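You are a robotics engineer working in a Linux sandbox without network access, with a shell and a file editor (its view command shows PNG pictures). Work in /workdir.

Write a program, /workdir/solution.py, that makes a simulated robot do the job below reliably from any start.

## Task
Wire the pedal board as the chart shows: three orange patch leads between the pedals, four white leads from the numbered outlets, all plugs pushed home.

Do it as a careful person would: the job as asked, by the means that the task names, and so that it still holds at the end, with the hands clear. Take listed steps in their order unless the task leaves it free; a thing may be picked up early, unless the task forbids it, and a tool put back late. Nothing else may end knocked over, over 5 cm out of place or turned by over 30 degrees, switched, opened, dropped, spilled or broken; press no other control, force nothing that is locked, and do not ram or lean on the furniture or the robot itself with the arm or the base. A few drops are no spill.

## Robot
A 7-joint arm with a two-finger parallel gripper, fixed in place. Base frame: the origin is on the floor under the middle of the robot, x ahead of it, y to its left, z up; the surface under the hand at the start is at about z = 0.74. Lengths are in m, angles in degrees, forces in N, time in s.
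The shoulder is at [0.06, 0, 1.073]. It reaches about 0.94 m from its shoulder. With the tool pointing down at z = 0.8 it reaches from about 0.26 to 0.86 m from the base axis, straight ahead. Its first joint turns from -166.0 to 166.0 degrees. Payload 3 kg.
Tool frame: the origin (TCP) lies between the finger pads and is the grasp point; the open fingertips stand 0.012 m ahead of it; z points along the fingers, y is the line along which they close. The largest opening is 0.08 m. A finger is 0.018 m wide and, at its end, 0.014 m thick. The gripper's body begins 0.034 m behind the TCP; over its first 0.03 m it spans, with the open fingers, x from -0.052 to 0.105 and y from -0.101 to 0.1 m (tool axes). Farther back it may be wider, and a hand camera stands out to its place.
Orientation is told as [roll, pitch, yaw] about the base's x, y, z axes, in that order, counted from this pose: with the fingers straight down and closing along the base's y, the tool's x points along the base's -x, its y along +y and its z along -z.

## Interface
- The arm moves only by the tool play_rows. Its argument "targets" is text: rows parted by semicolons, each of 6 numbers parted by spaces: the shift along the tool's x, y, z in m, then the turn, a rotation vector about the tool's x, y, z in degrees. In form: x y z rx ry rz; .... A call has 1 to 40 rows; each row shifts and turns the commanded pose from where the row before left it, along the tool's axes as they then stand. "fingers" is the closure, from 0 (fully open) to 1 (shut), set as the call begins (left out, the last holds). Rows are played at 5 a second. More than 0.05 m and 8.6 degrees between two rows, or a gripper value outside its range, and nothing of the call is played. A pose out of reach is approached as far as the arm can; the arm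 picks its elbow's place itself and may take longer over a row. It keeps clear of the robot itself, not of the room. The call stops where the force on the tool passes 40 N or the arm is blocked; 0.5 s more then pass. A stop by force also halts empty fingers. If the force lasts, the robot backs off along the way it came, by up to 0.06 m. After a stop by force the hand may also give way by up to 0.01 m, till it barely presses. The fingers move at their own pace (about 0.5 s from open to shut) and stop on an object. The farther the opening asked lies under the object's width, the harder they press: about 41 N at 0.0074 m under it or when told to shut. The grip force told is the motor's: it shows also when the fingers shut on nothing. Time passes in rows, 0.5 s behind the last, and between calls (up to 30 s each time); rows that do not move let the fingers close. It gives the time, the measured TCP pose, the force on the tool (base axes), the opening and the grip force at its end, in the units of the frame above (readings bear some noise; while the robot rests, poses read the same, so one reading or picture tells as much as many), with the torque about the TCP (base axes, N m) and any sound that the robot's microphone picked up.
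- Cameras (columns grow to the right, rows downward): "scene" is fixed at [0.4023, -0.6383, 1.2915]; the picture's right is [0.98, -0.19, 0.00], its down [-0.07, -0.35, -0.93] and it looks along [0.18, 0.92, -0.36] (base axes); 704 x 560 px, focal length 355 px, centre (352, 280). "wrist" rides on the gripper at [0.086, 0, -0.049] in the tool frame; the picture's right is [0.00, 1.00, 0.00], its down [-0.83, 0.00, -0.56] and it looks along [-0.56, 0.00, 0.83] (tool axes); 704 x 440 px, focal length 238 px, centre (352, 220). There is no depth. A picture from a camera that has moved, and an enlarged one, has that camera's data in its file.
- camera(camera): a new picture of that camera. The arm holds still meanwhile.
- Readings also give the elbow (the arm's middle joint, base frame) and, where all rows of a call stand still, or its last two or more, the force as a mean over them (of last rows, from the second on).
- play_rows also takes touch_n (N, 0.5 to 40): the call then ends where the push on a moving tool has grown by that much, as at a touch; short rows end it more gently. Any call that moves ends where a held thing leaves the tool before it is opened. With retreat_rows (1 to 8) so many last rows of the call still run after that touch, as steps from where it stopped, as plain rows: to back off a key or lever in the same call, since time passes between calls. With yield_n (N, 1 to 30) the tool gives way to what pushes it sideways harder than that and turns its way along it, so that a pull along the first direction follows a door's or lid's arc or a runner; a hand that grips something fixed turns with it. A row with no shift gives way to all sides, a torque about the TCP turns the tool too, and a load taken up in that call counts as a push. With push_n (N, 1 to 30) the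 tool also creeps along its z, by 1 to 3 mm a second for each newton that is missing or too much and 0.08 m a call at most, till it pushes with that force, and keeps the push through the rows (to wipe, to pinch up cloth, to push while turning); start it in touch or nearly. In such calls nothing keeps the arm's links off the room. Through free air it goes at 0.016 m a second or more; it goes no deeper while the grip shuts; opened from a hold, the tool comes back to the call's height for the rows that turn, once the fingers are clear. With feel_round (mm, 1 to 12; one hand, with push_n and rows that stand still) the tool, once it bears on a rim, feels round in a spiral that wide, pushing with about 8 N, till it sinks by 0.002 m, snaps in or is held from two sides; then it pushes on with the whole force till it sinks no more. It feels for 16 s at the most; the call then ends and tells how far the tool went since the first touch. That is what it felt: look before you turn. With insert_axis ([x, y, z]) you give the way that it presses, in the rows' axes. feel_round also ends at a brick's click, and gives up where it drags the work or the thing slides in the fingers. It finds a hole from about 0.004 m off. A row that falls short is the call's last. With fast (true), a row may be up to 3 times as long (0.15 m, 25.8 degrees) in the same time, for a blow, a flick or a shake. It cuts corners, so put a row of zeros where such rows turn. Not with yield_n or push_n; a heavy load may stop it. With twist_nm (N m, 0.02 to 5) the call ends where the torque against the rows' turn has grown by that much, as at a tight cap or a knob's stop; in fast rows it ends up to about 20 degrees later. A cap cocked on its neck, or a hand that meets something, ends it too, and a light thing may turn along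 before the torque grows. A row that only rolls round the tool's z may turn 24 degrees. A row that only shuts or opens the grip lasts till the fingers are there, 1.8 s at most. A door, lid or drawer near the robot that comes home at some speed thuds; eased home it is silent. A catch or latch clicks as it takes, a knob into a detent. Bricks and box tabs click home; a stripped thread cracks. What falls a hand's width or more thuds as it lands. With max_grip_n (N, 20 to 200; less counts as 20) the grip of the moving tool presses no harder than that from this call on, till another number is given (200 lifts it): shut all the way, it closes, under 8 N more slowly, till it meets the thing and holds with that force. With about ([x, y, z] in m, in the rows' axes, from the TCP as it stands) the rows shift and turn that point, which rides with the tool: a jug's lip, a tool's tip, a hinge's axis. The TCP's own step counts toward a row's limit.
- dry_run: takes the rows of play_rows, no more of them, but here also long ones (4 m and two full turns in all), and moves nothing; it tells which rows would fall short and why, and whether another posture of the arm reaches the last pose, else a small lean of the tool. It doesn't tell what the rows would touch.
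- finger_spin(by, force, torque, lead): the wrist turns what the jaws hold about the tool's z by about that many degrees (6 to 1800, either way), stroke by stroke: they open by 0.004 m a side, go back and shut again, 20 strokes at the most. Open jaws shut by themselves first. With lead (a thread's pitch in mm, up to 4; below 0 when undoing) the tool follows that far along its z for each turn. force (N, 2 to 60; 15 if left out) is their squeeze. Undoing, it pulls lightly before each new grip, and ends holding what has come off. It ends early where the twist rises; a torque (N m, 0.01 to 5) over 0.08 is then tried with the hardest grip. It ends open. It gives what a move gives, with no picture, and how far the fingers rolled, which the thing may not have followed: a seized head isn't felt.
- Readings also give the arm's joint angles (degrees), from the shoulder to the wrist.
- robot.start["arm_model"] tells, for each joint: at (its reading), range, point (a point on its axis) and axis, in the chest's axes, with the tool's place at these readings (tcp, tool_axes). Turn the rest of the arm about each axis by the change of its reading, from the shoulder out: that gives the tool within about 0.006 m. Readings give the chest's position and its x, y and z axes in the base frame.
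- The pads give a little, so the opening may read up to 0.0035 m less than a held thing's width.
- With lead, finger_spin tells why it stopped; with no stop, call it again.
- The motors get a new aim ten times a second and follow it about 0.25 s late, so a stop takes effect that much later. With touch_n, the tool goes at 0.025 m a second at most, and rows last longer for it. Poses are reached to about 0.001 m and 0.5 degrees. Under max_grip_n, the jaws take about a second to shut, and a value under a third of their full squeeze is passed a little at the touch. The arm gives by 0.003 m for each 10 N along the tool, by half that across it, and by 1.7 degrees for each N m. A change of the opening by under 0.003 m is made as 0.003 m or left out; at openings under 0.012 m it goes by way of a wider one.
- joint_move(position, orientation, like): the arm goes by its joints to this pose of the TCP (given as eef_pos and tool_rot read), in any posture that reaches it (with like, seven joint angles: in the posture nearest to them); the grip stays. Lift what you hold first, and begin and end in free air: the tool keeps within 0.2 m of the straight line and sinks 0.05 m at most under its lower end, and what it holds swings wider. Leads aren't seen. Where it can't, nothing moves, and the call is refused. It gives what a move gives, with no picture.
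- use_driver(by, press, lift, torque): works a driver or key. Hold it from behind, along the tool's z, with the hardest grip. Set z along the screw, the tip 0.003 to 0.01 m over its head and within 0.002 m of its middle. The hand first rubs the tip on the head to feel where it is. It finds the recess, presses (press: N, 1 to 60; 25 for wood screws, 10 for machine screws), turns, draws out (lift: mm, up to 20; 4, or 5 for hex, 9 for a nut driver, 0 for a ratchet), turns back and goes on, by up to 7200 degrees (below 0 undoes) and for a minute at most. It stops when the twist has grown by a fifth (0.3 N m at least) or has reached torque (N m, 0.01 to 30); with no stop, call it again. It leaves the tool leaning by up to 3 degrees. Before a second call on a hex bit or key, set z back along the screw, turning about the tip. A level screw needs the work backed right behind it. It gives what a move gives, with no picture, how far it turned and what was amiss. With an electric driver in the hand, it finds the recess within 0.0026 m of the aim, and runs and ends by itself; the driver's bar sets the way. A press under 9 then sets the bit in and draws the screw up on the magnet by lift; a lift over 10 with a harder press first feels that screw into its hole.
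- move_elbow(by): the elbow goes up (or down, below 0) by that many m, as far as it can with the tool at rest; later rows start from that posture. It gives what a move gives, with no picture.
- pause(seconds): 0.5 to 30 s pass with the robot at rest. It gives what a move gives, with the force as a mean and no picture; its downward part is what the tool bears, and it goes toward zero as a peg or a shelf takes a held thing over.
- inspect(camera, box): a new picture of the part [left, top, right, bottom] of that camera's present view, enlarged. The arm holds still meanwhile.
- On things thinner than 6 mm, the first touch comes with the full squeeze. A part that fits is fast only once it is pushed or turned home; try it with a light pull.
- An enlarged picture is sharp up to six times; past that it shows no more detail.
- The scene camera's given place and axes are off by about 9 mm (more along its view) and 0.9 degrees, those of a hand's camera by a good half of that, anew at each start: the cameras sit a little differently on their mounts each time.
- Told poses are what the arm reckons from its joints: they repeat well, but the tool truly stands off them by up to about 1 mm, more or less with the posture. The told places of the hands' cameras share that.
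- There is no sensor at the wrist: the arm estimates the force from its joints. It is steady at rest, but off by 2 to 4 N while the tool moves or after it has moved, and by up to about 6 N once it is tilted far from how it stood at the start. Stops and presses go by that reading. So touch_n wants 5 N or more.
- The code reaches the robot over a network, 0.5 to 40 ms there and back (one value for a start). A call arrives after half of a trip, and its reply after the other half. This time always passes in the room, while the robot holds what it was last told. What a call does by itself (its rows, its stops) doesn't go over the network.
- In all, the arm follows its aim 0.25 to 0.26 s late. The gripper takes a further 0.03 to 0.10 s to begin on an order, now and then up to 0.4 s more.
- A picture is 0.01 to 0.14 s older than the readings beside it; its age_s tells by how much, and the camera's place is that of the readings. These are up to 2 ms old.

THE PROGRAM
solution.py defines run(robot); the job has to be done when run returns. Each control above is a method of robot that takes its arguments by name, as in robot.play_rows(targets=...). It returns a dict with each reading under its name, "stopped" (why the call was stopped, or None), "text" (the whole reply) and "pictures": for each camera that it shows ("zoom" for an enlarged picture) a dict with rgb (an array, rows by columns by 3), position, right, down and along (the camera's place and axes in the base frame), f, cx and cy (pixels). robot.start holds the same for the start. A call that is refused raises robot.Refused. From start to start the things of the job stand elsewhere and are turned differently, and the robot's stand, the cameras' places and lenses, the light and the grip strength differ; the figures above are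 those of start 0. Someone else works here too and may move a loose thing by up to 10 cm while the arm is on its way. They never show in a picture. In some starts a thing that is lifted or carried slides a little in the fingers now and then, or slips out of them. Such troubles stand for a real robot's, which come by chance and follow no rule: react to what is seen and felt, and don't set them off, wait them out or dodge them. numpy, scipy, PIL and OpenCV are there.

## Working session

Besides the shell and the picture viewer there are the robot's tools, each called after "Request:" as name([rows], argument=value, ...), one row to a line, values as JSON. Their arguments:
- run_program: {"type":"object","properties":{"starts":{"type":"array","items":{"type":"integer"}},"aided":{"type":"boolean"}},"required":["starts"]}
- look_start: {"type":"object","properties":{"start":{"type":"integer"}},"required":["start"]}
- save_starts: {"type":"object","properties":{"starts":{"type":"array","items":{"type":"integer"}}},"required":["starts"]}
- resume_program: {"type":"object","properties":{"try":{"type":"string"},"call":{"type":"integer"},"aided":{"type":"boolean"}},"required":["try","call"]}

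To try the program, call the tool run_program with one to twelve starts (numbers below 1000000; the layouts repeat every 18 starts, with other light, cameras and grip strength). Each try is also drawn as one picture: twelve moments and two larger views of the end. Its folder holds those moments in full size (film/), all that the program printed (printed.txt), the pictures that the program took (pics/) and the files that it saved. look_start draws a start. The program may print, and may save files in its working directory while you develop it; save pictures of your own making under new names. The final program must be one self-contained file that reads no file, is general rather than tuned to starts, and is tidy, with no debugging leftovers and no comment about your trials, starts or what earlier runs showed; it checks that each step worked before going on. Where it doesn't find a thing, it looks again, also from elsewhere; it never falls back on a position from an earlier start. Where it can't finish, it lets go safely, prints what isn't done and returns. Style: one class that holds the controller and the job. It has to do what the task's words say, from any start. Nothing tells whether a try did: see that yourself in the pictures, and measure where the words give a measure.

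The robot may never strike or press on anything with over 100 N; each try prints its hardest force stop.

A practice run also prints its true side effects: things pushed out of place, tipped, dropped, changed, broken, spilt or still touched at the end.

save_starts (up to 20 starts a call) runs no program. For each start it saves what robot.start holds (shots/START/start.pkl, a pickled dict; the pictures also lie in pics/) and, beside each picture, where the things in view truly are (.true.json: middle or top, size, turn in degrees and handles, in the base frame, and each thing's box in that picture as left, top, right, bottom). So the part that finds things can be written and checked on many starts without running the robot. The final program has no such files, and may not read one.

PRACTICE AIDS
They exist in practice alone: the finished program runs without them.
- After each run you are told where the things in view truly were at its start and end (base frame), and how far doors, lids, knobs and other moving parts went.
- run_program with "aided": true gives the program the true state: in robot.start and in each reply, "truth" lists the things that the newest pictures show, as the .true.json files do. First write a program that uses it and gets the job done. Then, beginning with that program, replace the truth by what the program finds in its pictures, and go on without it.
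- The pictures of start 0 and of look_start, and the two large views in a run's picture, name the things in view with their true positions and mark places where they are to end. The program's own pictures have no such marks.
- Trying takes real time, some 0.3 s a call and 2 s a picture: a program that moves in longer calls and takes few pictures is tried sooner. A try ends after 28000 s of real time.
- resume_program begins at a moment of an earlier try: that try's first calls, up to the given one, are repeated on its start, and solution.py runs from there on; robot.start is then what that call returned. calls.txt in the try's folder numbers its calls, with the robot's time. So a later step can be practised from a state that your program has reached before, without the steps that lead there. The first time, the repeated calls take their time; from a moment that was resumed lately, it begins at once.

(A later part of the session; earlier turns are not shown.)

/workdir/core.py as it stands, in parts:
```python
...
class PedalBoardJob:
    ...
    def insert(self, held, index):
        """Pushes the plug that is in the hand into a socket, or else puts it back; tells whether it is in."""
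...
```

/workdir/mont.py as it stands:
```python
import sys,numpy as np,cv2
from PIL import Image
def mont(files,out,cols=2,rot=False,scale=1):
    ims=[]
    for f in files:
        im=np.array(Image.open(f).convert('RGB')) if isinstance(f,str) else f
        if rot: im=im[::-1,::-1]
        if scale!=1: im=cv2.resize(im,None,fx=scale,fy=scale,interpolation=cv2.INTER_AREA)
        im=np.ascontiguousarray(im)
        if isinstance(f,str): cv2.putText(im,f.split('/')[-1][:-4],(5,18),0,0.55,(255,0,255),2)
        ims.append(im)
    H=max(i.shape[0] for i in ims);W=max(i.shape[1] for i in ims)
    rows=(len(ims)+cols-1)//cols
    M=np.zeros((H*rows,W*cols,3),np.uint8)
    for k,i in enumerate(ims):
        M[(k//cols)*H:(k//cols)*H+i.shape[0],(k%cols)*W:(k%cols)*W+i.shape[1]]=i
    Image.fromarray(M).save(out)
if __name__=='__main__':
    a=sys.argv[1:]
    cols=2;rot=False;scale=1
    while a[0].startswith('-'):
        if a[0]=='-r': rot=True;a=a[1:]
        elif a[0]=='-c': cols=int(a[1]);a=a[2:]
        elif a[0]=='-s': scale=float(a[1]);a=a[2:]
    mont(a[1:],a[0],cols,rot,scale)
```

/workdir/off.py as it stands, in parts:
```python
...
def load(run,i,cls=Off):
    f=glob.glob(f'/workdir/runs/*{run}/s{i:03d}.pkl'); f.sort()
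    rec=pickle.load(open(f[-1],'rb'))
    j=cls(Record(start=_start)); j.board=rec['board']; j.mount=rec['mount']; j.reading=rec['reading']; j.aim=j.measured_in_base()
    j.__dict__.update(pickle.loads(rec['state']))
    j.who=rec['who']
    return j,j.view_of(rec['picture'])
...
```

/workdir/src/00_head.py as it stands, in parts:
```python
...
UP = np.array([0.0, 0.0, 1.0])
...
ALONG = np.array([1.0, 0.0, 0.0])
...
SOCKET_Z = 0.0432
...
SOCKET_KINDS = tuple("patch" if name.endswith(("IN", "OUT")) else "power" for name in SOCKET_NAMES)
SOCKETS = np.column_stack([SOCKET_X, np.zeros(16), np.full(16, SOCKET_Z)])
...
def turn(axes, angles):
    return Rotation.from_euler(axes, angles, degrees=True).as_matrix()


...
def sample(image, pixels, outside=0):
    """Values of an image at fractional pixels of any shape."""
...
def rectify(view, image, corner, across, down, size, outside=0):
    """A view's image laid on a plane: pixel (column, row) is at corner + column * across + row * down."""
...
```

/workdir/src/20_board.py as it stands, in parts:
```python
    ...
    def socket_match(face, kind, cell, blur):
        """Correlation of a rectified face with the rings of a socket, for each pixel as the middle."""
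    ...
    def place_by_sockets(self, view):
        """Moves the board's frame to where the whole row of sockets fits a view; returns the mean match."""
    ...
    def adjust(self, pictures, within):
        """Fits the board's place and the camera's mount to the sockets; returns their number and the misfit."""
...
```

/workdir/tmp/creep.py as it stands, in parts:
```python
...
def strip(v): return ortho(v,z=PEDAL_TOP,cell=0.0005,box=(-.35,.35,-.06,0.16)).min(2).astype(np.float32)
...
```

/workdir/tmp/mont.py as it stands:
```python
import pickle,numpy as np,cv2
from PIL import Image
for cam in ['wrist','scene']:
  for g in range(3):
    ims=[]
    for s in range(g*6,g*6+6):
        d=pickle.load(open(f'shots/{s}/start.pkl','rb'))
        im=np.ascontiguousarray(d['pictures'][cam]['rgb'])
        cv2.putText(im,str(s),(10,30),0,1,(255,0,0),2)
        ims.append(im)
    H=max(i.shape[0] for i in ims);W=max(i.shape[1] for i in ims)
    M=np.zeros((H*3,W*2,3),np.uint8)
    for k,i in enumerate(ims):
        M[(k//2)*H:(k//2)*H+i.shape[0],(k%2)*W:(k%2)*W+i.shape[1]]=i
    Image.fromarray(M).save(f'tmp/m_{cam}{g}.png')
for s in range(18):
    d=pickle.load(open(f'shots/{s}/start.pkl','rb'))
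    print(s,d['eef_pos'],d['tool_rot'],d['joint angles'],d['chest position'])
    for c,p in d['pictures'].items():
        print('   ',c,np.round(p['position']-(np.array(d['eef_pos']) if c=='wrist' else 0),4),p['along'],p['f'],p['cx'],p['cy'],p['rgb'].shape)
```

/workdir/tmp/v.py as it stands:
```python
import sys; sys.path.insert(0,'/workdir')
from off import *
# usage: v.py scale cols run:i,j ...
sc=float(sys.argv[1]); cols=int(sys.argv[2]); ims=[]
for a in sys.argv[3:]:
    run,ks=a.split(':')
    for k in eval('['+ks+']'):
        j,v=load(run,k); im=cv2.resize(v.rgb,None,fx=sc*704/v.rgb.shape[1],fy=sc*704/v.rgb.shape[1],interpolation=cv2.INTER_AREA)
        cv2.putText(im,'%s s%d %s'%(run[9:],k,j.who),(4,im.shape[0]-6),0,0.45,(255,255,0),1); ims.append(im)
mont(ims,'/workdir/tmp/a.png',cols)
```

View /workdir/tmp/a.png

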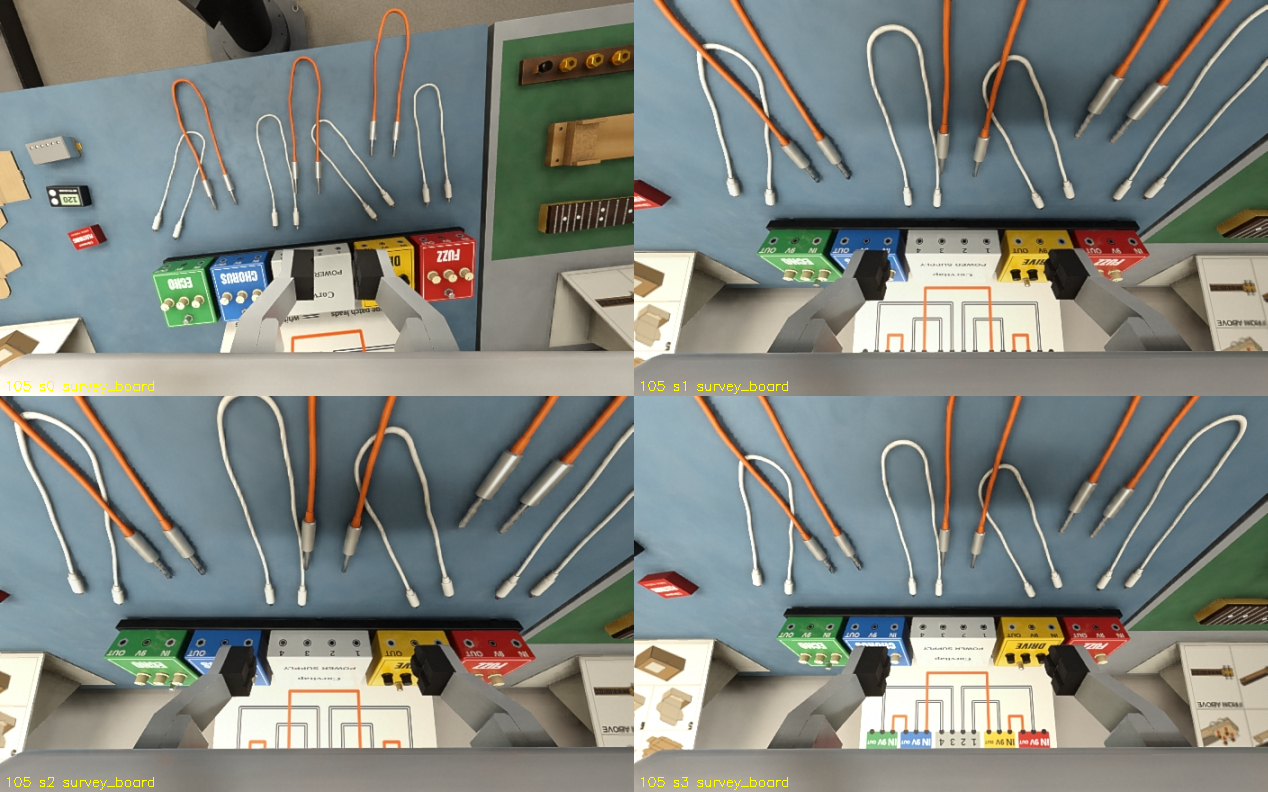

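```bash
cd /workdir && cat > tmp/s105.py <<'E'
import sys; sys.path.insert(0,'/workdir')
from off import *
for k in (1,2,3):
    j,v=load('020_start105',k)
    b=j.board.copy()
    m=j.place_by_sockets(v); print(k,m,(j.board-b)*[1e3,1e3,1e3,1])
    print(j.adjust([v.picture],0.003))
for r in sorted(glob.glob('runs/0[12][089]_*')):
    try: j,v=load(r[5:],1)
    except Exception as e: continue
    b=j.board.copy()
    m=j.place_by_sockets(v); d=j.board-b; d[:3]=d[:3]@turn('z',b[3]); print(r,'%.2f'%m,d*[1e3,1e3,1e3,1],j.adjust([v.picture],0.003))
E
python3 tmp/s105.py; python3 tmp/v.py 0.6 3 020_start114:50,56,59,60,61,62; tail -30 runs/020_start114/log.txt | cut -c1-200
```

```text
1 0.4140096 [0. 0. 0. 0.]
(0, inf)
2 0.46011135 [0. 0. 0. 0.]
(0, inf)
3 0.47374114 [0. 0. 0. 0.]
(0, inf)
runs/010_start54 0.45 [0. 0. 0. 0.] (4, inf)
runs/010_start55 0.48 [0. 0. 0. 0.] (9, np.float64(0.018595493263065206))
runs/010_start56 0.46 [0. 0. 0. 0.] (10, np.float64(0.03672663457944458))
runs/010_start57 0.41 [0. 0. 0. 0.] (0, inf)
runs/010_start58 0.40 [0. 0. 0. 0.] (8, np.float64(0.022691075686850214))
runs/010_start59 0.55 [ 1.   0.   0.  -0.6] (12, np.float64(0.0548366551211858))
runs/010_start60 0.45 [0. 0. 0. 0.] (0, inf)
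runs/010_start61 0.47 [0. 0. 0. 0.] (9, np.float64(0.0292693250994008))
runs/010_start62 0.47 [0. 0. 0. 0.] (0, inf)
runs/010_start65 0.50 [0. 0. 0. 0.] (0, inf)
runs/010_start68 0.44 [0. 0. 0. 0.] (0, inf)
runs/010_start71 0.41 [0. 0. 0. 0.] (0, inf)
runs/018_start75 0.76 [ 0.  -4.   8.  -0.2] (10, np.float64(0.0225537567856334))
runs/018_start77 0.73 [  4.  -12.    8.   -0.2] (15, np.float64(0.038594491342349116))
runs/018_start80 0.80 [ 0.  -4.   4.  -0.2] (14, np.float64(0.03417675879350476))
runs/018_start84 0.85 [-4.  12.  -8.  -0.2] (13, np.float64(0.034230654501590824))
runs/018_start85 0.78 [-2.  -0.   0.  -0.2] (11, np.float64(0.05032716222779686))
runs/018_start86 0.83 [  2.  -10.    8.   -0.2] (14, np.float64(0.025198013405997033))
runs/018_start87 0.84 [-7.  16.  -8.  -0.2] (12, np.float64(0.037182915694025084))
runs/018_start88 0.77 [-3.  10.  -8.   0.2] (12, np.float64(0.02285318514571169))
runs/018_start89 0.58 [-1.  -0.   0.  -0.2] (10, np.float64(0.043782996121819504))
runs/018_start90 0.68 [-2.  -2.   4.  -0.2] (14, np.float64(0.032825057102519775))
runs/018_start91 0.65 [  0.  -10.    4.   -0.2] (8, np.float64(0.062414388864842796))
runs/018_start92 0.73 [ 2.   8.  -4.   0.6] (13, np.float64(0.03868226078032573))
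runs/019_start100 0.85 [-3.   6.  -4.  -0.6] (13, np.float64(0.01870767675236688))
runs/019_start101 0.69 [-1.   2.   0.  -0.2] (14, np.float64(0.05118996243278579))
runs/019_start102 0.77 [ 2.  -4.   0.  -0.2] (14, np.float64(0.02277347971078012))
runs/019_start103 0.84 [-2.   8.  -4.  -0.6] (13, np.float64(0.03942846115536044))
runs/019_start104 0.72 [ 2.  -4.   4.   0.2] (14, np.float64(0.029926590911095237))
runs/019_start93 0.79 [ 1.  -2.   4.   0.2] (14, np.float64(0.02428989435063748))
runs/019_start94 0.71 [-7.  18.  -8.  -0.2] (13, np.float64(0.03959471172593719))
runs/019_start95 0.75 [-3.  10.  -8.  -0.2] (13, np.float64(0.0332636553108942))
runs/019_start96 0.65 [  1.  -10.    4.   -0.6] (10, np.float64(0.02769536231521668))
runs/019_start97 0.74 [ 2.  -4.   0.  -0.2] (14, np.float64(0.04856622527894344))
runs/019_start98 0.57 [ 3.  -6.   8.  -0.2] (12, np.float64(0.03873806590304643))
runs/019_start99 0.64 [ 3.  -6.   8.   0.2] (14, np.float64(0.05462575703543623))
runs/020_start105 0.41 [0. 0. 0. 0.] (0, inf)
runs/020_start106 0.75 [-4.  10.  -8.  -0.2] (9, np.float64(0.04044171177440388))
runs/020_start107 0.74 [ 2.  -8.   4.  -0.2] (14, np.float64(0.034701779295377225))
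runs/020_start108 0.83 [ 0.  -6.   4.  -0.2] (14, np.float64(0.03121446657798365))
runs/020_start109 0.75 [  3.  -10.    4.   -0.2] (11, np.float64(0.03676013726118832))
runs/020_start110 0.79 [-4.  12.  -8.  -0.6] (13, np.float64(0.02886994746931467))
runs/020_start111 0.72 [ 1.  -6.   4.  -0.2] (12, np.float64(0.04568323066036955))
runs/020_start112 0.79 [-0.  -2.   4.  -0.2] (14, np.float64(0.020339555325926365))
runs/020_start113 0.64 [1.  4.  0.  0.2] (14, np.float64(0.030070418983862514))
runs/020_start114 0.77 [ 0.   4.  -4.  -0.2] (13, np.float64(0.035405215191350876))
runs/020_start115 0.48 [0. 0. 0. 0.] (0, inf)
runs/020_start116 0.70 [ 1.  -2.   0.  -0.2] (14, np.float64(0.04515449268787153))
STEP tug pa(117,-162,6.5|51 m0.87) -> 12 cost 7.0 s59 cpu 10.4
  tug cost 1.4 from [ 143. -180.   12.] 61 to [ 181. -284.   12.] 28
    [tug] t304 n11 at [ 145.1 -180.1   72.2] err [ 1.7  0.4 -0.1] 0.2 F [ 1. -2.  1.] gap 12.7 q4 138 r24
    [land] t305 n2 at [ 143.2 -180.8   36.3] err [-0.3 -0.3 -0. ] 0.2 F [-1. -1.  1.] gap 12.7 q4 137 r2
    [land] t307 n1 at [ 143.6 -181.1   12.8] err [ 0.1 -0.6  0.5] 0.1 F [-1. -3.  1.] gap 12.7 q4 136 {'touch_n': 9} r5
    [tug] t308 n1 at [ 143.7 -181.    12.7] err [ 0.2 -0.5  0.4] 0.2 F [-1. -2.  2.] gap 4.7 q4 136 r6
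    [tug] t313 n5 at [ 180.8 -284.    23. ] err [-0.3 -0.2  0.7] 0.2 F [-3. -2.  0.] gap 4.7 q4 154 {'touch_n': 7} r36
    [tug] t314 n1 at [ 180.6 -283.7   16.4] err [-0.5  0.2  0.1] 0.2 F [-1. -0.  0.] gap 4.7 q4 153 r5
    [tug] t315 n1 at [ 180.6 -283.7   16.4] err [-0.5  0.2  0.1] 0.2 F [-1. -0.  0.] gap 13.8 q4 153 r5
    [rise] t319 n2 at [ 181.3 -284.1  100.4] err [ 0.2 -0.2  0.4] 0.2 F [-1. -1. -2.] gap 13.8 q4 158 {'touch_n': 6} r24
    [rise] t320 n2 at [ 181.3 -284.   100.3] err [ 0.2 -0.1  0.3] 0.2 F [-1. -1. -2.] gap 13.8 q4 158 r5
    [get_clear] t326 n3 at [ 181.1 -284.2  240.3] err [ 0.  -0.3  0.3] 0.2 F [ 0. -0. -2.] gap 13.8 q4 154 {'touch_n': 6} r40
    [get_clear] t326 n2 at [ 181.1 -284.2  240.2] err [ 0.  -0.3  0.2] 0.2 F [ 0. -0. -2.] gap 13.8 q4 154 r7
    [look_over] t328 n7 at [   1.4 -107.9  318. ] err [ 1.4  0.7 -4.4] 0.2 F [ 6. -0. -7.] gap 14.7 q4 90 r15
    shot 59 look_over
BOARD moved None [-20.64   0.98   0.    -4.45]
    [look_over] t330 n2 at [   1.  -108.4  318.9] err [ 1.   0.2 -3.5] 0.2 F [ 5. -1. -7.] gap 14.6 q4 93 r12
    shot 60 look_over
BOARD moved None [-20.83   5.03   0.    -4.55]
    [look_over] t332 n2 at [  -0.4 -109.1  325.1] err [-0.4 -0.5  2.7] 0.2 F [ 5. -3. -2.] gap 14.2 q4 94 r16
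    shot 61 look_over
BOARD moved None [-36.78   0.82   0.    -7.68]
    [look_over] t333 n2 at [   0.5 -108.   322. ] err [ 0.5  0.6 -0.4] 0.2 F [ 4.  0. -7.] gap 14.4 q4 98 r15
    shot 62 look_over
BOARD moved None [-28.33   4.34   0.    -5.79]
OVER s60 pa(-57,-114,6.5|-6 m0.96)-pa(-18,-120,6.5|-7 m0.69):7 pa(117,-162,6.5|51 m0.87)-S13:6 po(26,-119,5.5|-1 m0.95)-po(68,-120,5.5|-0 m0.96):9 po(-316,-151,5.5|26 m0.98)-po(-278,-134,5.5|25 m0.98)
    [let_go] t335 n1 at [ 26.1 -83.8 320. ] err [ 0.4 -0.3 -2.4] 0.4 F [ 2. -1. -2.] gap 20.4 q4 98 r17
    [rise] t336 n2 at [ 28.2 -82.9 338. ] err [ 2.5  0.6 -4.4] 0.4 F [  7.   1. -13.] gap 21.2 q4 97 r12
    [withdraw] t337 n2 at [  -0.5 -108.5  324.2] err [-0.5  0.1  1.8] 0.1 F [ 2. -1.  0.] gap 79.6 q4 100 heard: thud r8
DONE 6 2 {('take', 12): 1, ('tug', 12): 1}
```

View /workdir/tmp/a.png

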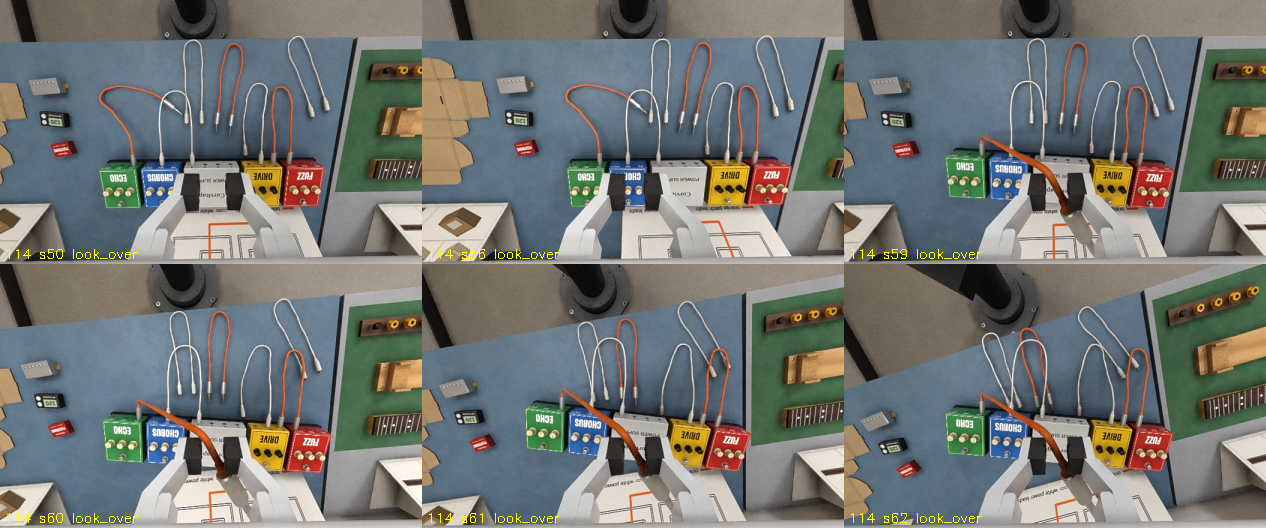

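```bash
cd /workdir && cat > tmp/s105.py <<'E'
import sys; sys.path.insert(0,'/workdir')
from off import *
def place(self, view, zs, ys, blur=0.0009):
        cell, corner = 0.0006, np.array([-0.33, 0, SOCKET_Z + 0.05])
        face = rectify(view, view.rgb, corner, cell * ALONG, -cell * UP, (1100, 166))
        maps = {kind: cv2.dilate(self.socket_match(face, kind, cell, blur), np.ones((3, 3)))
                for kind in ("patch", "power")}
        best = (-1.0,)
        y, z, x = np.meshgrid(ys, zs, np.arange(-0.016, 0.017, 0.001))
        shifts = np.column_stack([x.ravel(), y.ravel(), z.ravel()])
        for spin in np.arange(-5, 5.1, 0.4):
            match = []
            for socket, kind in zip(SOCKETS @ turn("z", spin).T, SOCKET_KINDS):
                rays = socket + shifts - view.at
                spots = view.at - corner - rays * (view.at[1] / rays[:, 1:2])
                match.append(sample(maps[kind], spots[:, [0, 2]] * [1 / cell, -1 / cell]))
            m=np.mean(match,0)
            best = max(best, (m.max(), *shifts[m.argmax()]*1e3, spin, np.array(match)[:,m.argmax()].round(2).tolist()))
        return best,face,maps
ims=[]
for r,k in (('020_start105',1),('020_start105',2),('020_start105',3),('020_start115',1),('019_start98',1),('020_start108',1)):
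    j,v=load(r,k)
    for zs,ys in ((np.arange(-0.008, 0.009, 0.004),np.arange(-0.03, 0.031, 0.002)),(np.arange(-0.024, 0.025, 0.002),np.arange(-0.04, 0.041, 0.002))):
        b,face,maps=place(j,v,zs,ys); print(r,k,np.round(b[:5],2),np.array(b[5]))
    ims.append(face)
mont(ims,'tmp/a.png',1)
E
python3 tmp/s105.py; grep -h -B1 -A1 "touch_n': 6}.*stopped" runs/0{19,20}_*/log.txt | cut -c1-190 | head -70
```

```text
020_start105 1 [ 0.41 -5.    8.   -8.    0.2 ] [ 0.38  0.08  0.32  0.16  0.04 -0.32  0.04  0.12  0.21  0.34  0.96  0.81  0.96  0.96  0.69  0.86]
020_start105 1 [  0.83  -2.    14.   -12.    -0.2 ] [0.95 0.72 0.96 0.95 0.56 0.98 0.69 0.66 0.66 0.64 0.96 0.83 0.97 0.98 0.8  0.95]
020_start105 2 [ 0.46 -5.    6.   -8.    1.  ] [ 0.54  0.02 -0.11  0.44  0.3   0.05  0.07  0.12  0.21  0.52  0.97  0.68  0.97  0.95  0.72  0.92]
020_start105 2 [  0.79  -2.    14.   -12.    -0.2 ] [0.98 0.77 0.97 0.72 0.65 0.97 0.67 0.72 0.72 0.7  0.96 0.64 0.92 0.88 0.54 0.82]
020_start105 3 [ 0.47 -4.    4.   -8.    1.4 ] [ 0.47  0.06  0.4   0.29  0.2  -0.07  0.13  0.18  0.27  0.53  0.96  0.78  0.97  0.95  0.69  0.75]
020_start105 3 [  0.79  -2.    14.   -12.    -0.2 ] [0.91 0.61 0.96 0.95 0.45 0.97 0.52 0.62 0.55 0.63 0.96 0.79 0.98 0.98 0.83 0.97]
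020_start115 1 [  0.48   2.   -10.     8.    -0.6 ] [ 0.03 -0.22  0.45  0.56  0.4   0.75  0.39  0.37  0.39  0.44  0.78  0.58  0.79  0.79  0.39  0.83]
020_start115 1 [  0.82   2.   -12.    10.    -0.6 ] [0.89 0.7  0.96 0.96 0.77 0.94 0.67 0.61 0.59 0.61 0.96 0.85 0.96 0.95 0.74 0.89]
019_start98 1 [ 0.57  3.   -6.    8.   -0.2 ] [-0.19  0.2  -0.14  0.4   0.43  0.95  0.57  0.56  0.62  0.55  0.91  0.7   0.93  0.95  0.78  0.97]
019_start98 1 [  0.7   3.  -10.   10.    0.2] [0.62 0.34 0.8  0.88 0.62 0.94 0.55 0.54 0.62 0.57 0.98 0.86 0.98 0.92 0.39 0.55]
020_start108 1 [ 0.83  0.   -6.    4.   -0.2 ] [0.96 0.8  0.97 0.97 0.78 0.94 0.61 0.63 0.62 0.63 0.94 0.77 0.96 0.97 0.78 0.96]
020_start108 1 [ 0.83  0.   -6.    4.   -0.2 ] [0.96 0.8  0.97 0.97 0.78 0.94 0.61 0.63 0.62 0.63 0.94 0.77 0.96 0.97 0.78 0.96]
    [rise] t499 n2 at [-142.8 -150.5   99.9] err [ 0.5 -0.6 -0.1] 1.8 F [ 1.  2. -1.] gap 13.6 q4 117 r8
    [get_clear] t501 n3 at [-142.2 -149.   131.6] err [   0.6    1.5 -108.4] 0.4 F [ 0.  2. -2.] gap 13.6 q4 117 {'touch_n': 6} stopped in row 1: the force on the tool changed by as much a r
    [get_clear] t502 n3 at [-142.2 -148.1  135.7] err [   0.6    2.4 -104.3] 0.7 F [ 1.  5. -4.] gap 13.6 q4 117 {'touch_n': 6} stopped in row 1: the force on the tool changed by as much a r
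    [get_clear] t503 n3 at [-142.3 -147.9  138.4] err [   0.5    2.6 -101.6] 0.8 F [-0.  7. -4.] gap 13.8 q4 117 {'touch_n': 6} stopped in row 1: the force on the tool changed by as much a r
    [get_clear] t504 n2 at [-143.  -110.1  101.1] err [-0.2 -0.1  1.1] 0.5 F [-1. -2. -0.] gap 13.6 q4 108 r10
--
    [grip] t564 n1 at [-112.  -170.1   13.3] err [ 0.5  0.  -0.2] 0.2 F [-1.  1.  0.] gap 12.4 q4 108 r15
    [draw_out] t565 n2 at [-114.  -174.3   14.8] err [13.2 44.7 -3.7] 0.2 F [-0.  4. -0.] gap 12.2 q4 108 {'touch_n': 6} stopped in row 1: the force on the tool changed by as much a r16
    [draw_out] t566 n1 at [-114.3 -175.7   15.1] err [12.9 43.3 -3.4] 0.3 F [-1.  5. -2.] gap 11.5 q4 109 {'touch_n': 6} stopped in row 1: the force on the tool changed by as much a r14
    [draw_out] t567 n1 at [-114.8 -176.3   16. ] err [12.4 42.7 -2.5] 0.7 F [-1.  6.  1.] gap 11.5 q4 109 {'touch_n': 6} stopped in row 1: the force on the tool changed by as much a r14
    [put_down] t568 n4 at [-124.3 -216.9   75.8] err [2.5 2.2 0.8] 0.5 F [ 3. 12. -3.] gap 11.3 q4 118 heard: pop r16
--
RESULT 5 True t 630 real 3635
    [get_clear] t635 n4 at [-97.1 -82.9 189.1] err [  0.1  37.1 -50.9] 0.2 F [ 1.  2. -2.] gap 18.2 q4 95 {'touch_n': 6} stopped in row 3: the force on the tool changed by as much a r10
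    [get_clear] t638 n2 at [ -97.3 -119.9  240.5] err [-0.1  0.1  0.5] 0.1 F [-1.  1. -1.] gap 18.2 q4 102 {'touch_n': 6} r6
--
  take held(-1.4,0.0,6.6 lean -0.9 m0.00) gap 11.7
    [line_up] t221 n1 at [ 184.7 -108.5   74.9] err [-10.3   7.5  -0.1] 0.9 F [-1.  0.  1.] gap 11.7 q4 106 {'touch_n': 6} stopped in row 1: the force on the tool changed by as much a r46
    [line_up] t222 n1 at [ 195.3 -116.1   75. ] err [ 0.3 -0.1 -0. ] 0.9 F [-2.  1.  1.] gap 11.7 q4 108 {'touch_n': 6} r20
--
  take held(-2.4,-0.0,8.6 lean -0.5 m0.00) gap 9.4
    [line_up] t734 n3 at [ -44.2 -111.6   75. ] err [-15.2   1.6  -0. ] 2.4 F [-4.  1.  2.] gap 9.4 q4 111 {'touch_n': 6} stopped in row 3: the force on the tool changed by as much a r71
    [line_up] t736 n1 at [ -36.6 -112.8   75.6] err [-7.6  0.4  0.6] 2.5 F [-3.  2. -0.] gap 9.4 q4 112 {'touch_n': 6} stopped in row 1: the force on the tool changed by as much a r18
    [line_up] t737 n1 at [ -35.  -112.9   75.8] err [-6.   0.3  0.8] 2.4 F [-5.  3. -1.] gap 9.4 q4 112 {'touch_n': 6} stopped in row 1: the force on the tool changed by as much a r15
  lined None
--
    [let_go] t742 n1 at [-159.3  -99.6   14.7] err [0.2 0.5 0.3] 0.4 F [-2.  1.  5.] gap 19.6 q4 100 r8
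    [rise] t744 n2 at [-159.1  -99.1   28.9] err [  0.5   1.  -71.1] 0.4 F [-1. -0.  0.] gap 19.6 q4 101 {'touch_n': 6} stopped in row 1: the force on the tool changed by as much a r11
    [rise] t747 n2 at [-159.3 -100.1   99.7] err [ 0.3  0.  -0.3] 0.4 F [-1. -0.  0.] gap 19.6 q4 103 {'touch_n': 6} r12
--
  push True home filled
    [rise] t279 n2 at [-98.8 -16.6  66.3] err [  0.3   0.9 -33.7] 0.2 F [-0.  1.  1.] gap 17.7 q4 65 {'touch_n': 6} stopped in row 1: the force on the tool changed by as much a r3
    [rise] t281 n1 at [-98.5 -16.9  99.5] err [ 0.7  0.6 -0.5] 0.2 F [-1.  1.  0.] gap 17.7 q4 66 {'touch_n': 6} r4
--
    [grip] t472 n1 at [-168.7 -174.5   13.1] err [-0.1  0.4  0.3] 0.3 F [-2. -2.  4.] gap 11.9 q4 106 r4
    [draw_out] t473 n2 at [-169.5 -179.    13.2] err [13.  44.9 -4.6] 0.3 F [-0. -0.  1.] gap 11.9 q4 106 {'touch_n': 6} stopped in row 1: the force on the tool changed by as much a r6
    [draw_out] t476 n1 at [-182.2 -224.5   17.7] err [ 0.3 -0.5 -0.1] 0.4 F [-0.  2.  1.] gap 11.9 q4 115 {'touch_n': 6} r13
--
    [tug] t626 n1 at [ 222.3 -200.6   18.5] err [-1.4  3.9  2.2] 0.6 F [-1.  2.  2.] gap 14.0 q4 122 r19
    [rise] t629 n2 at [ 222.4 -203.    70.7] err [ -1.3   1.5 -29.3] 0.3 F [-3.  5.  0.] gap 14.2 q4 124 {'touch_n': 6} stopped in row 2: the force on the tool changed by as much a r34
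    [rise] t631 n1 at [ 221.5 -201.    93.6] err [-2.1  3.5 -6.4] 0.7 F [-2.  5.  2.] gap 14.4 q4 124 {'touch_n': 6} stopped in row 1: the force on the tool changed by as much a r29
    [rise] t632 n1 at [ 220.6 -200.5   98.9] err [-3.   4.  -1.1] 0.8 F [-3.  8. -2.] gap 14.4 q4 124 {'touch_n': 6} r7
    [rise] t633 n2 at [ 220.3 -200.5   99.3] err [-3.3  4.  -0.7] 0.9 F [-4.  8. -1.] gap 14.6 q4 124 r7
    [get_clear] t634 n3 at [ 219.8 -199.   107.3] err [  -0.5    1.5 -132.7] 0.1 F [-4. 11. -2.] gap 14.8 q4 124 {'touch_n': 6} stopped in row 1: the force on the tool changed by as much a r
    [get_clear] t635 n3 at [ 218.4 -196.9  112.9] err [  -1.9    3.6 -127.1] 0.9 F [-3.  9. -2.] gap 14.8 q4 124 {'touch_n': 6} stopped in row 1: the force on the tool changed by as much a r
    [get_clear] t636 n3 at [ 216.2 -194.5  119.1] err [  -4.2    6.  -120.9] 1.6 F [-2.  9. -3.] gap 14.8 q4 123 {'touch_n': 6} stopped in row 1: the force on the tool changed by as much a r
    [get_clear] t637 n2 at [ 215.9 -106.3  101.2] err [-4.4  3.7  1.2] 1.1 F [-1.  0.  2.] gap 14.0 q4 103 r11
    [get_clear] t639 n7 at [ 215.5 -106.2  101.1] err [-4.9  3.8  1.1] 1.2 F [-0.  1.  0.] gap 4.6 q4 103 r19
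    [get_clear] t644 n3 at [ 218.6 -115.   196.7] err [ -1.8   5.  -43.3] 0.4 F [-2.  2. -2.] gap 4.6 q4 105 {'touch_n': 6} stopped in row 3: the force on the tool changed by as much a r51
    [get_clear] t645 n1 at [ 218.2 -115.1  199.8] err [ -2.1   4.9 -40.2] 0.4 F [-2.  4. -3.] gap 4.7 q4 105 {'touch_n': 6} stopped in row 1: the force on the tool changed by as much a r10
    [get_clear] t646 n1 at [ 217.9 -114.9  201.4] err [ -2.4   5.1 -38.6] 0.4 F [-3.  4. -4.] gap 4.7 q4 105 {'touch_n': 6} stopped in row 1: the force on the tool changed by as much a r8
    [get_clear] t648 n3 at [ 220.3 -110.   101.8] err [0.  0.  1.8] 0.3 F [-0.  1.  3.] gap 4.7 q4 104 r10
--
    [grip] t751 n1 at [ 136.1 -147.1   16.3] err [2.6 0.9 3.1] 0.6 F [4. 1. 9.] gap 11.8 q4 114 r8
    [draw_out] t752 n2 at [ 136.4 -146.6   16.3] err [-42.7 -21.3  -1.9] 0.5 F [-2. -1.  8.] gap 11.8 q4 113 {'touch_n': 6} stopped in row 1: the force on the tool changed by as much a r11
    [draw_out] t753 n1 at [ 136.3 -146.5   16.8] err [-42.8 -21.3  -1.4] 0.5 F [-1.  1.  6.] gap 11.8 q4 113 {'touch_n': 6} stopped in row 1: the force on the tool changed by as much a r10
    [draw_out] t754 n1 at [ 136.3 -146.6   16.9] err [-42.9 -21.3  -1.3] 0.5 F [-2.  1.  6.] gap 11.8 q4 114 {'touch_n': 6} stopped in row 1: the force on the tool changed by as much a r9
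    [take] t754 n1 at [ 136.2 -146.9   21.2] err [-0.1 -0.4  2.6] 0.4 F [-2.  2.  1.] gap 11.8 q4 114 {'touch_n': 9} r9
--
    [tug] t782 n1 at [-313.2 -173.7   22.9] err [0.3 1.6 1.5] 0.4 F [2. 4. 1.] gap 13.3 q4 101 r8
    [rise] t785 n2 at [-312.6 -173.6   75. ] err [  0.9   1.7 -25. ] 0.4 F [ 1.  3. -0.] gap 13.4 q4 103 {'touch_n': 6} stopped in row 2: the force on the tool changed by as much a r25
    [rise] t787 n1 at [-313.6 -175.6   99.2] err [-0.1 -0.3 -0.8] 0.3 F [ 2.  0. -2.] gap 13.6 q4 104 {'touch_n': 6} r14
    [rise] t788 n2 at [-313.8 -175.7   99.2] err [-0.3 -0.3 -0.8] 0.3 F [ 2.  0. -2.] gap 13.6 q4 104 r7
    [get_clear] t790 n3 at [-312.6 -173.5  144.2] err [  0.9   1.8 -95.8] 0.4 F [ 2.  4. -2.] gap 13.4 q4 104 {'touch_n': 6} stopped in row 2: the force on the tool changed by as much a r24
    [get_clear] t795 n2 at [-314.5 -176.2  240.9] err [-1.  -0.9  0.9] 0.4 F [-0. -1.  0.] gap 13.8 q4 101 {'touch_n': 6} r15
--
    [tug] t730 n1 at [ 264.8 -142.1   16.3] err [-0.5  1.6  0. ] 0.1 F [-2. -0.  2.] gap 13.3 q4 145 r8
    [rise] t734 n2 at [ 264.4 -142.1   93.8] err [-0.8  1.6 -6.2] 0.2 F [-2.  2. -1.] gap 13.2 q4 147 {'touch_n': 6} stopped in row 2: the force on the tool changed by as much a r39
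    [rise] t735 n1 at [ 263.6 -141.9  100. ] err [-1.6  1.8  0. ] 0.3 F [-5.  4. -3.] gap 13.0 q4 148 {'touch_n': 6} r6
    [rise] t736 n2 at [ 263.6 -141.9  100. ] err [-1.6  1.8  0. ] 0.3 F [-5.  4. -3.] gap 13.0 q4 148 r9
```

View /workdir/tmp/a.png

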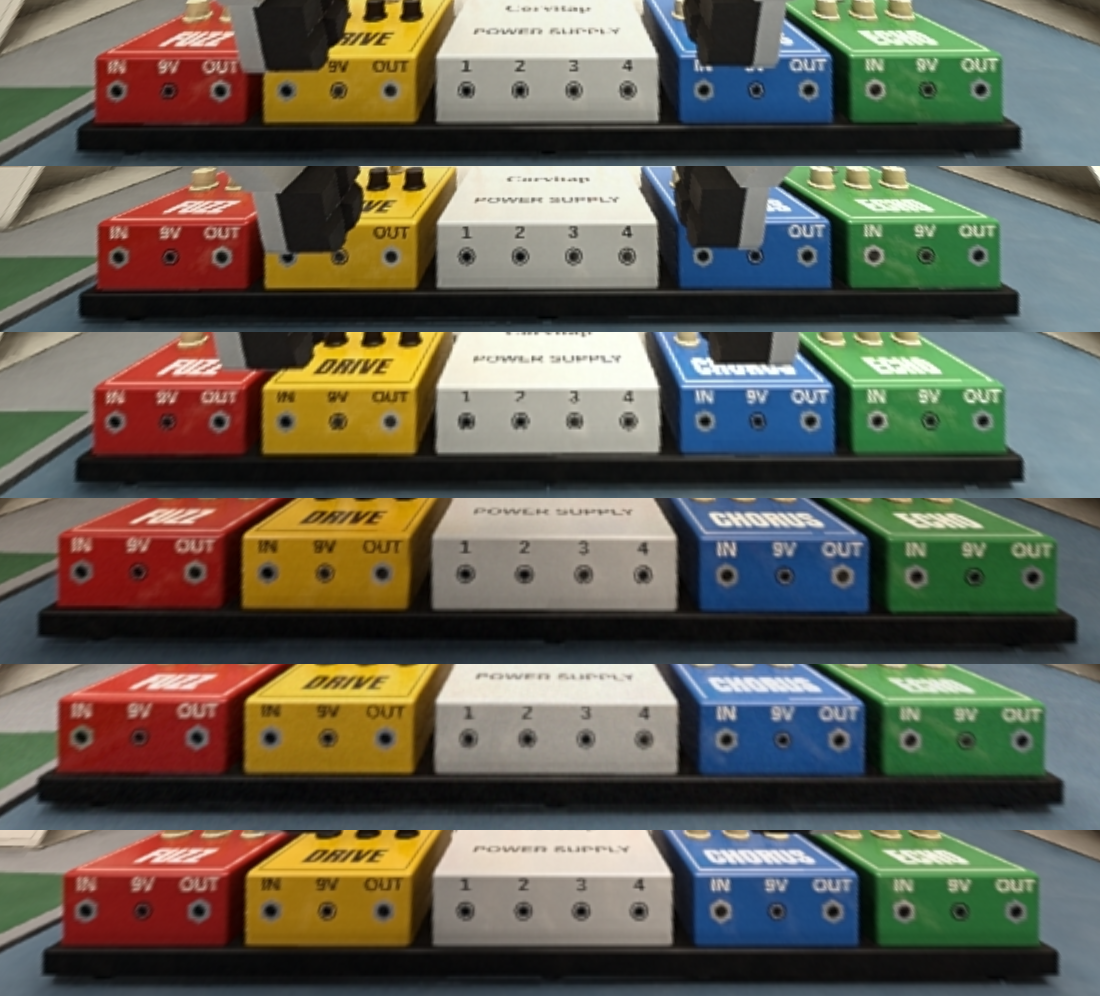

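```bash
cd /workdir && grep -h SURVEY runs/0{17,18,19,20}_*/log.txt | grep True | cut -c1-150; python3 - <<'E'
import re,glob,numpy as np
F=[]
for f in sorted(glob.glob('/workdir/runs/0[12][890]_*/log.txt')):
    if '010_' in f: continue
    for l in open(f):
        if l.strip().startswith('[look_over]'):
            v=np.array([float(x) for x in re.search(r'F \[(.*?)\]',l).group(1).split()]); e=np.array([float(x) for x in re.search(r'err \[(.*?)\]',l).group(1).split()])
            F.append(np.r_[v,e])
            if np.linalg.norm(v)>6: print(f[14:27],l[:120].strip())
F=np.array(F); print(len(F),F.mean(0),F.std(0),np.percentile(np.linalg.norm(F[:,:3],axis=1),[50,90,99]))
E
```

```text
SURVEY True [500.99 590.95 740.58 315.  ] [-4.64  1.76  9.94] [ 0.2  -0.32  0.24]
SURVEY True [787.01  41.98 740.66 271.13] [ 1.21 -2.31 -4.2 ] [-0.16 -0.42 -0.13]
SURVEY True [376.93 515.34 740.91 312.17] [ 0.49 -0.17  1.94] [ 0.27 -0.46 -0.25]
SURVEY True [511.57 609.3  740.03 314.98] [2.1  2.65 0.51] [ 0.15  0.28 -0.5 ]
SURVEY True [564.06 529.59 741.3  316.33] [ 6.74  3.46 -2.53] [-0.    0.06 -0.4 ]
SURVEY True [530.3  462.52 741.21 315.88] [-0.54  2.19 -1.03] [-0.19 -0.28 -0.2 ]
SURVEY True [434.88 521.99 739.96 314.27] [-4.36 -7.12 -1.44] [ 0.5   0.11 -0.03]
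SURVEY True [500.84 590.86 740.43 315.16] [-4.95  1.81  9.93] [ 0.23 -0.25  0.12]
SURVEY True [377.11 515.43 740.97 312.16] [0.26 0.2  1.98] [ 0.32 -0.42 -0.26]
SURVEY True [506.17 616.42 740.45 314.44] [-0.17 -0.98 -7.53] [-0.7   0.04  0.12]
SURVEY True [392.39 542.9  740.34 312.41] [-1.82  2.22  2.23] [ 0.02  0.13 -0.38]
SURVEY True [406.36 664.71 741.13 313.66] [ 4.88 -1.76  5.15] [ 0.69  0.08 -0.17]
SURVEY True [370.75 615.01 739.61 314.56] [  0.69   1.09 -10.15] [ 0.01  0.17 -0.03]
SURVEY True [372.64 569.3  740.11 315.75] [ 4.    4.86 -4.73] [-0.2  -0.35 -0.38]
SURVEY True [571.21 539.65 739.92 312.06] [-1.37  1.17  1.23] [-0.13  0.77  0.29]
SURVEY True [437.52 514.04 740.8  318.87] [-2.37 -3.22 -0.29] [-0.05 -0.   -0.79]
SURVEY True [342.   617.44 740.08 311.41] [2.97 3.78 9.18] [-0.11  0.25  0.01]
SURVEY True [396.19 635.66 741.73 318.17] [-3.22  0.24 -5.24] [-0.1  -0.74  0.6 ]
SURVEY True [564.16 527.7  740.26 316.14] [-5.67  0.61 -2.96] [-0.24  0.23 -0.07]
SURVEY True [530.94 461.16 739.71 315.63] [ 1.79 -2.28 -1.04] [0.17 0.12 0.49]
SURVEY True [506.67 616.18 740.81 314.41] [1.58 6.37 6.69] [ 0.17  0.19 -0.1 ]
SURVEY True [393.26 544.51 741.23 312.36] [-2.79  1.77 -5.68] [ 0.03  0.55 -0.52]
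SURVEY True [406.69 662.32 740.47 314.11] [-4.46 -0.47  4.28] [-0.22  0.05  0.35]
SURVEY True [434.36 522.78 740.07 313.97] [-4.16 -3.97  0.29] [-0.03 -0.63  0.1 ]
SURVEY True [381.68 519.08 740.23 313.24] [ -2.28  -1.2  -17.98] [ 0.21 -0.45 -0.02]
SURVEY True [499.48 592.54 739.68 315.06] [ 3.1   3.63 -8.34] [-0.09 -0.38 -0.24]
SURVEY True [434.53 579.18 741.18 314.68] [0.56 3.37 8.96] [ 0.16 -0.1  -0.37]
SURVEY True [787.45  41.76 740.43 271.36] [-5.67  5.51  7.92] [-0.23 -0.3  -0.48]
SURVEY True [374.97 515.05 740.85 312.27] [ 1.09 -7.73  2.73] [ 0.29 -0.59 -0.23]
SURVEY True [510.67 609.69 739.52 314.96] [ 0.41 -8.11  3.65] [-0.39 -0.04  0.55]
SURVEY True [371.22 570.05 739.8  315.81] [ 5.39  2.38 -8.22] [-0.24 -0.19 -0.32]
SURVEY True [570.8  540.69 739.28 311.78] [ 4.67 -4.56  5.2 ] [-0.09  0.09 -0.19]
SURVEY True [437.73 513.32 740.53 318.83] [-0.1  -0.25  6.41] [-0.03 -0.28  0.  ]
SURVEY True [342.44 617.76 740.91 311.37] [ 5.14  4.58 10.2 ] [ 0.28 -0.06 -0.08]
SURVEY True [394.55 635.45 740.11 318.32] [-0.56  1.62 -8.42] [-0.03  0.23 -0.11]
SURVEY True [433.4  522.99 739.49 313.99] [-0.73 -2.17  6.84] [-0.02 -0.28 -0.27]
SURVEY True [380.76 519.74 740.29 313.  ] [ 0.19 -2.95  1.91] [ 0.06 -0.05  0.43]
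SURVEY True [499.58 590.24 739.62 315.1 ] [-0.7  -3.37 -2.91] [-0.39 -0.31 -0.19]
SURVEY True [433.25 578.51 739.74 314.85] [-0.27  3.21  0.34] [-0.35  0.17  0.54]
SURVEY True [787.1   41.56 739.39 271.11] [-3.04 -6.52  9.1 ] [ 0.11 -0.04 -0.21]
SURVEY True [375.41 515.27 740.56 312.22] [7.05 1.54 1.91] [ 0.11 -0.63  0.04]
020_start114/ [look_over] t328 n7 at [   1.4 -107.9  318. ] err [ 1.4  0.7 -4.4] 0.2 F [ 6. -0. -7.] gap 14.7 q4 90 r15
020_start114/ [look_over] t330 n2 at [   1.  -108.4  318.9] err [ 1.   0.2 -3.5] 0.2 F [ 5. -1. -7.] gap 14.6 q4 93 r12
020_start114/ [look_over] t332 n2 at [  -0.4 -109.1  325.1] err [-0.4 -0.5  2.7] 0.2 F [ 5. -3. -2.] gap 14.2 q4 94 r16
020_start114/ [look_over] t333 n2 at [   0.5 -108.   322. ] err [ 0.5  0.6 -0.4] 0.2 F [ 4.  0. -7.] gap 14.4 q4 98 r15
833 [-0.09483794  0.1032413   0.23169268  0.01176471 -0.06446579  0.10252101] [1.18590552 1.37510067 1.31126952 0.58759148 0.59643618 0.56125899] [2.         3.16227766 4.65590694]
```

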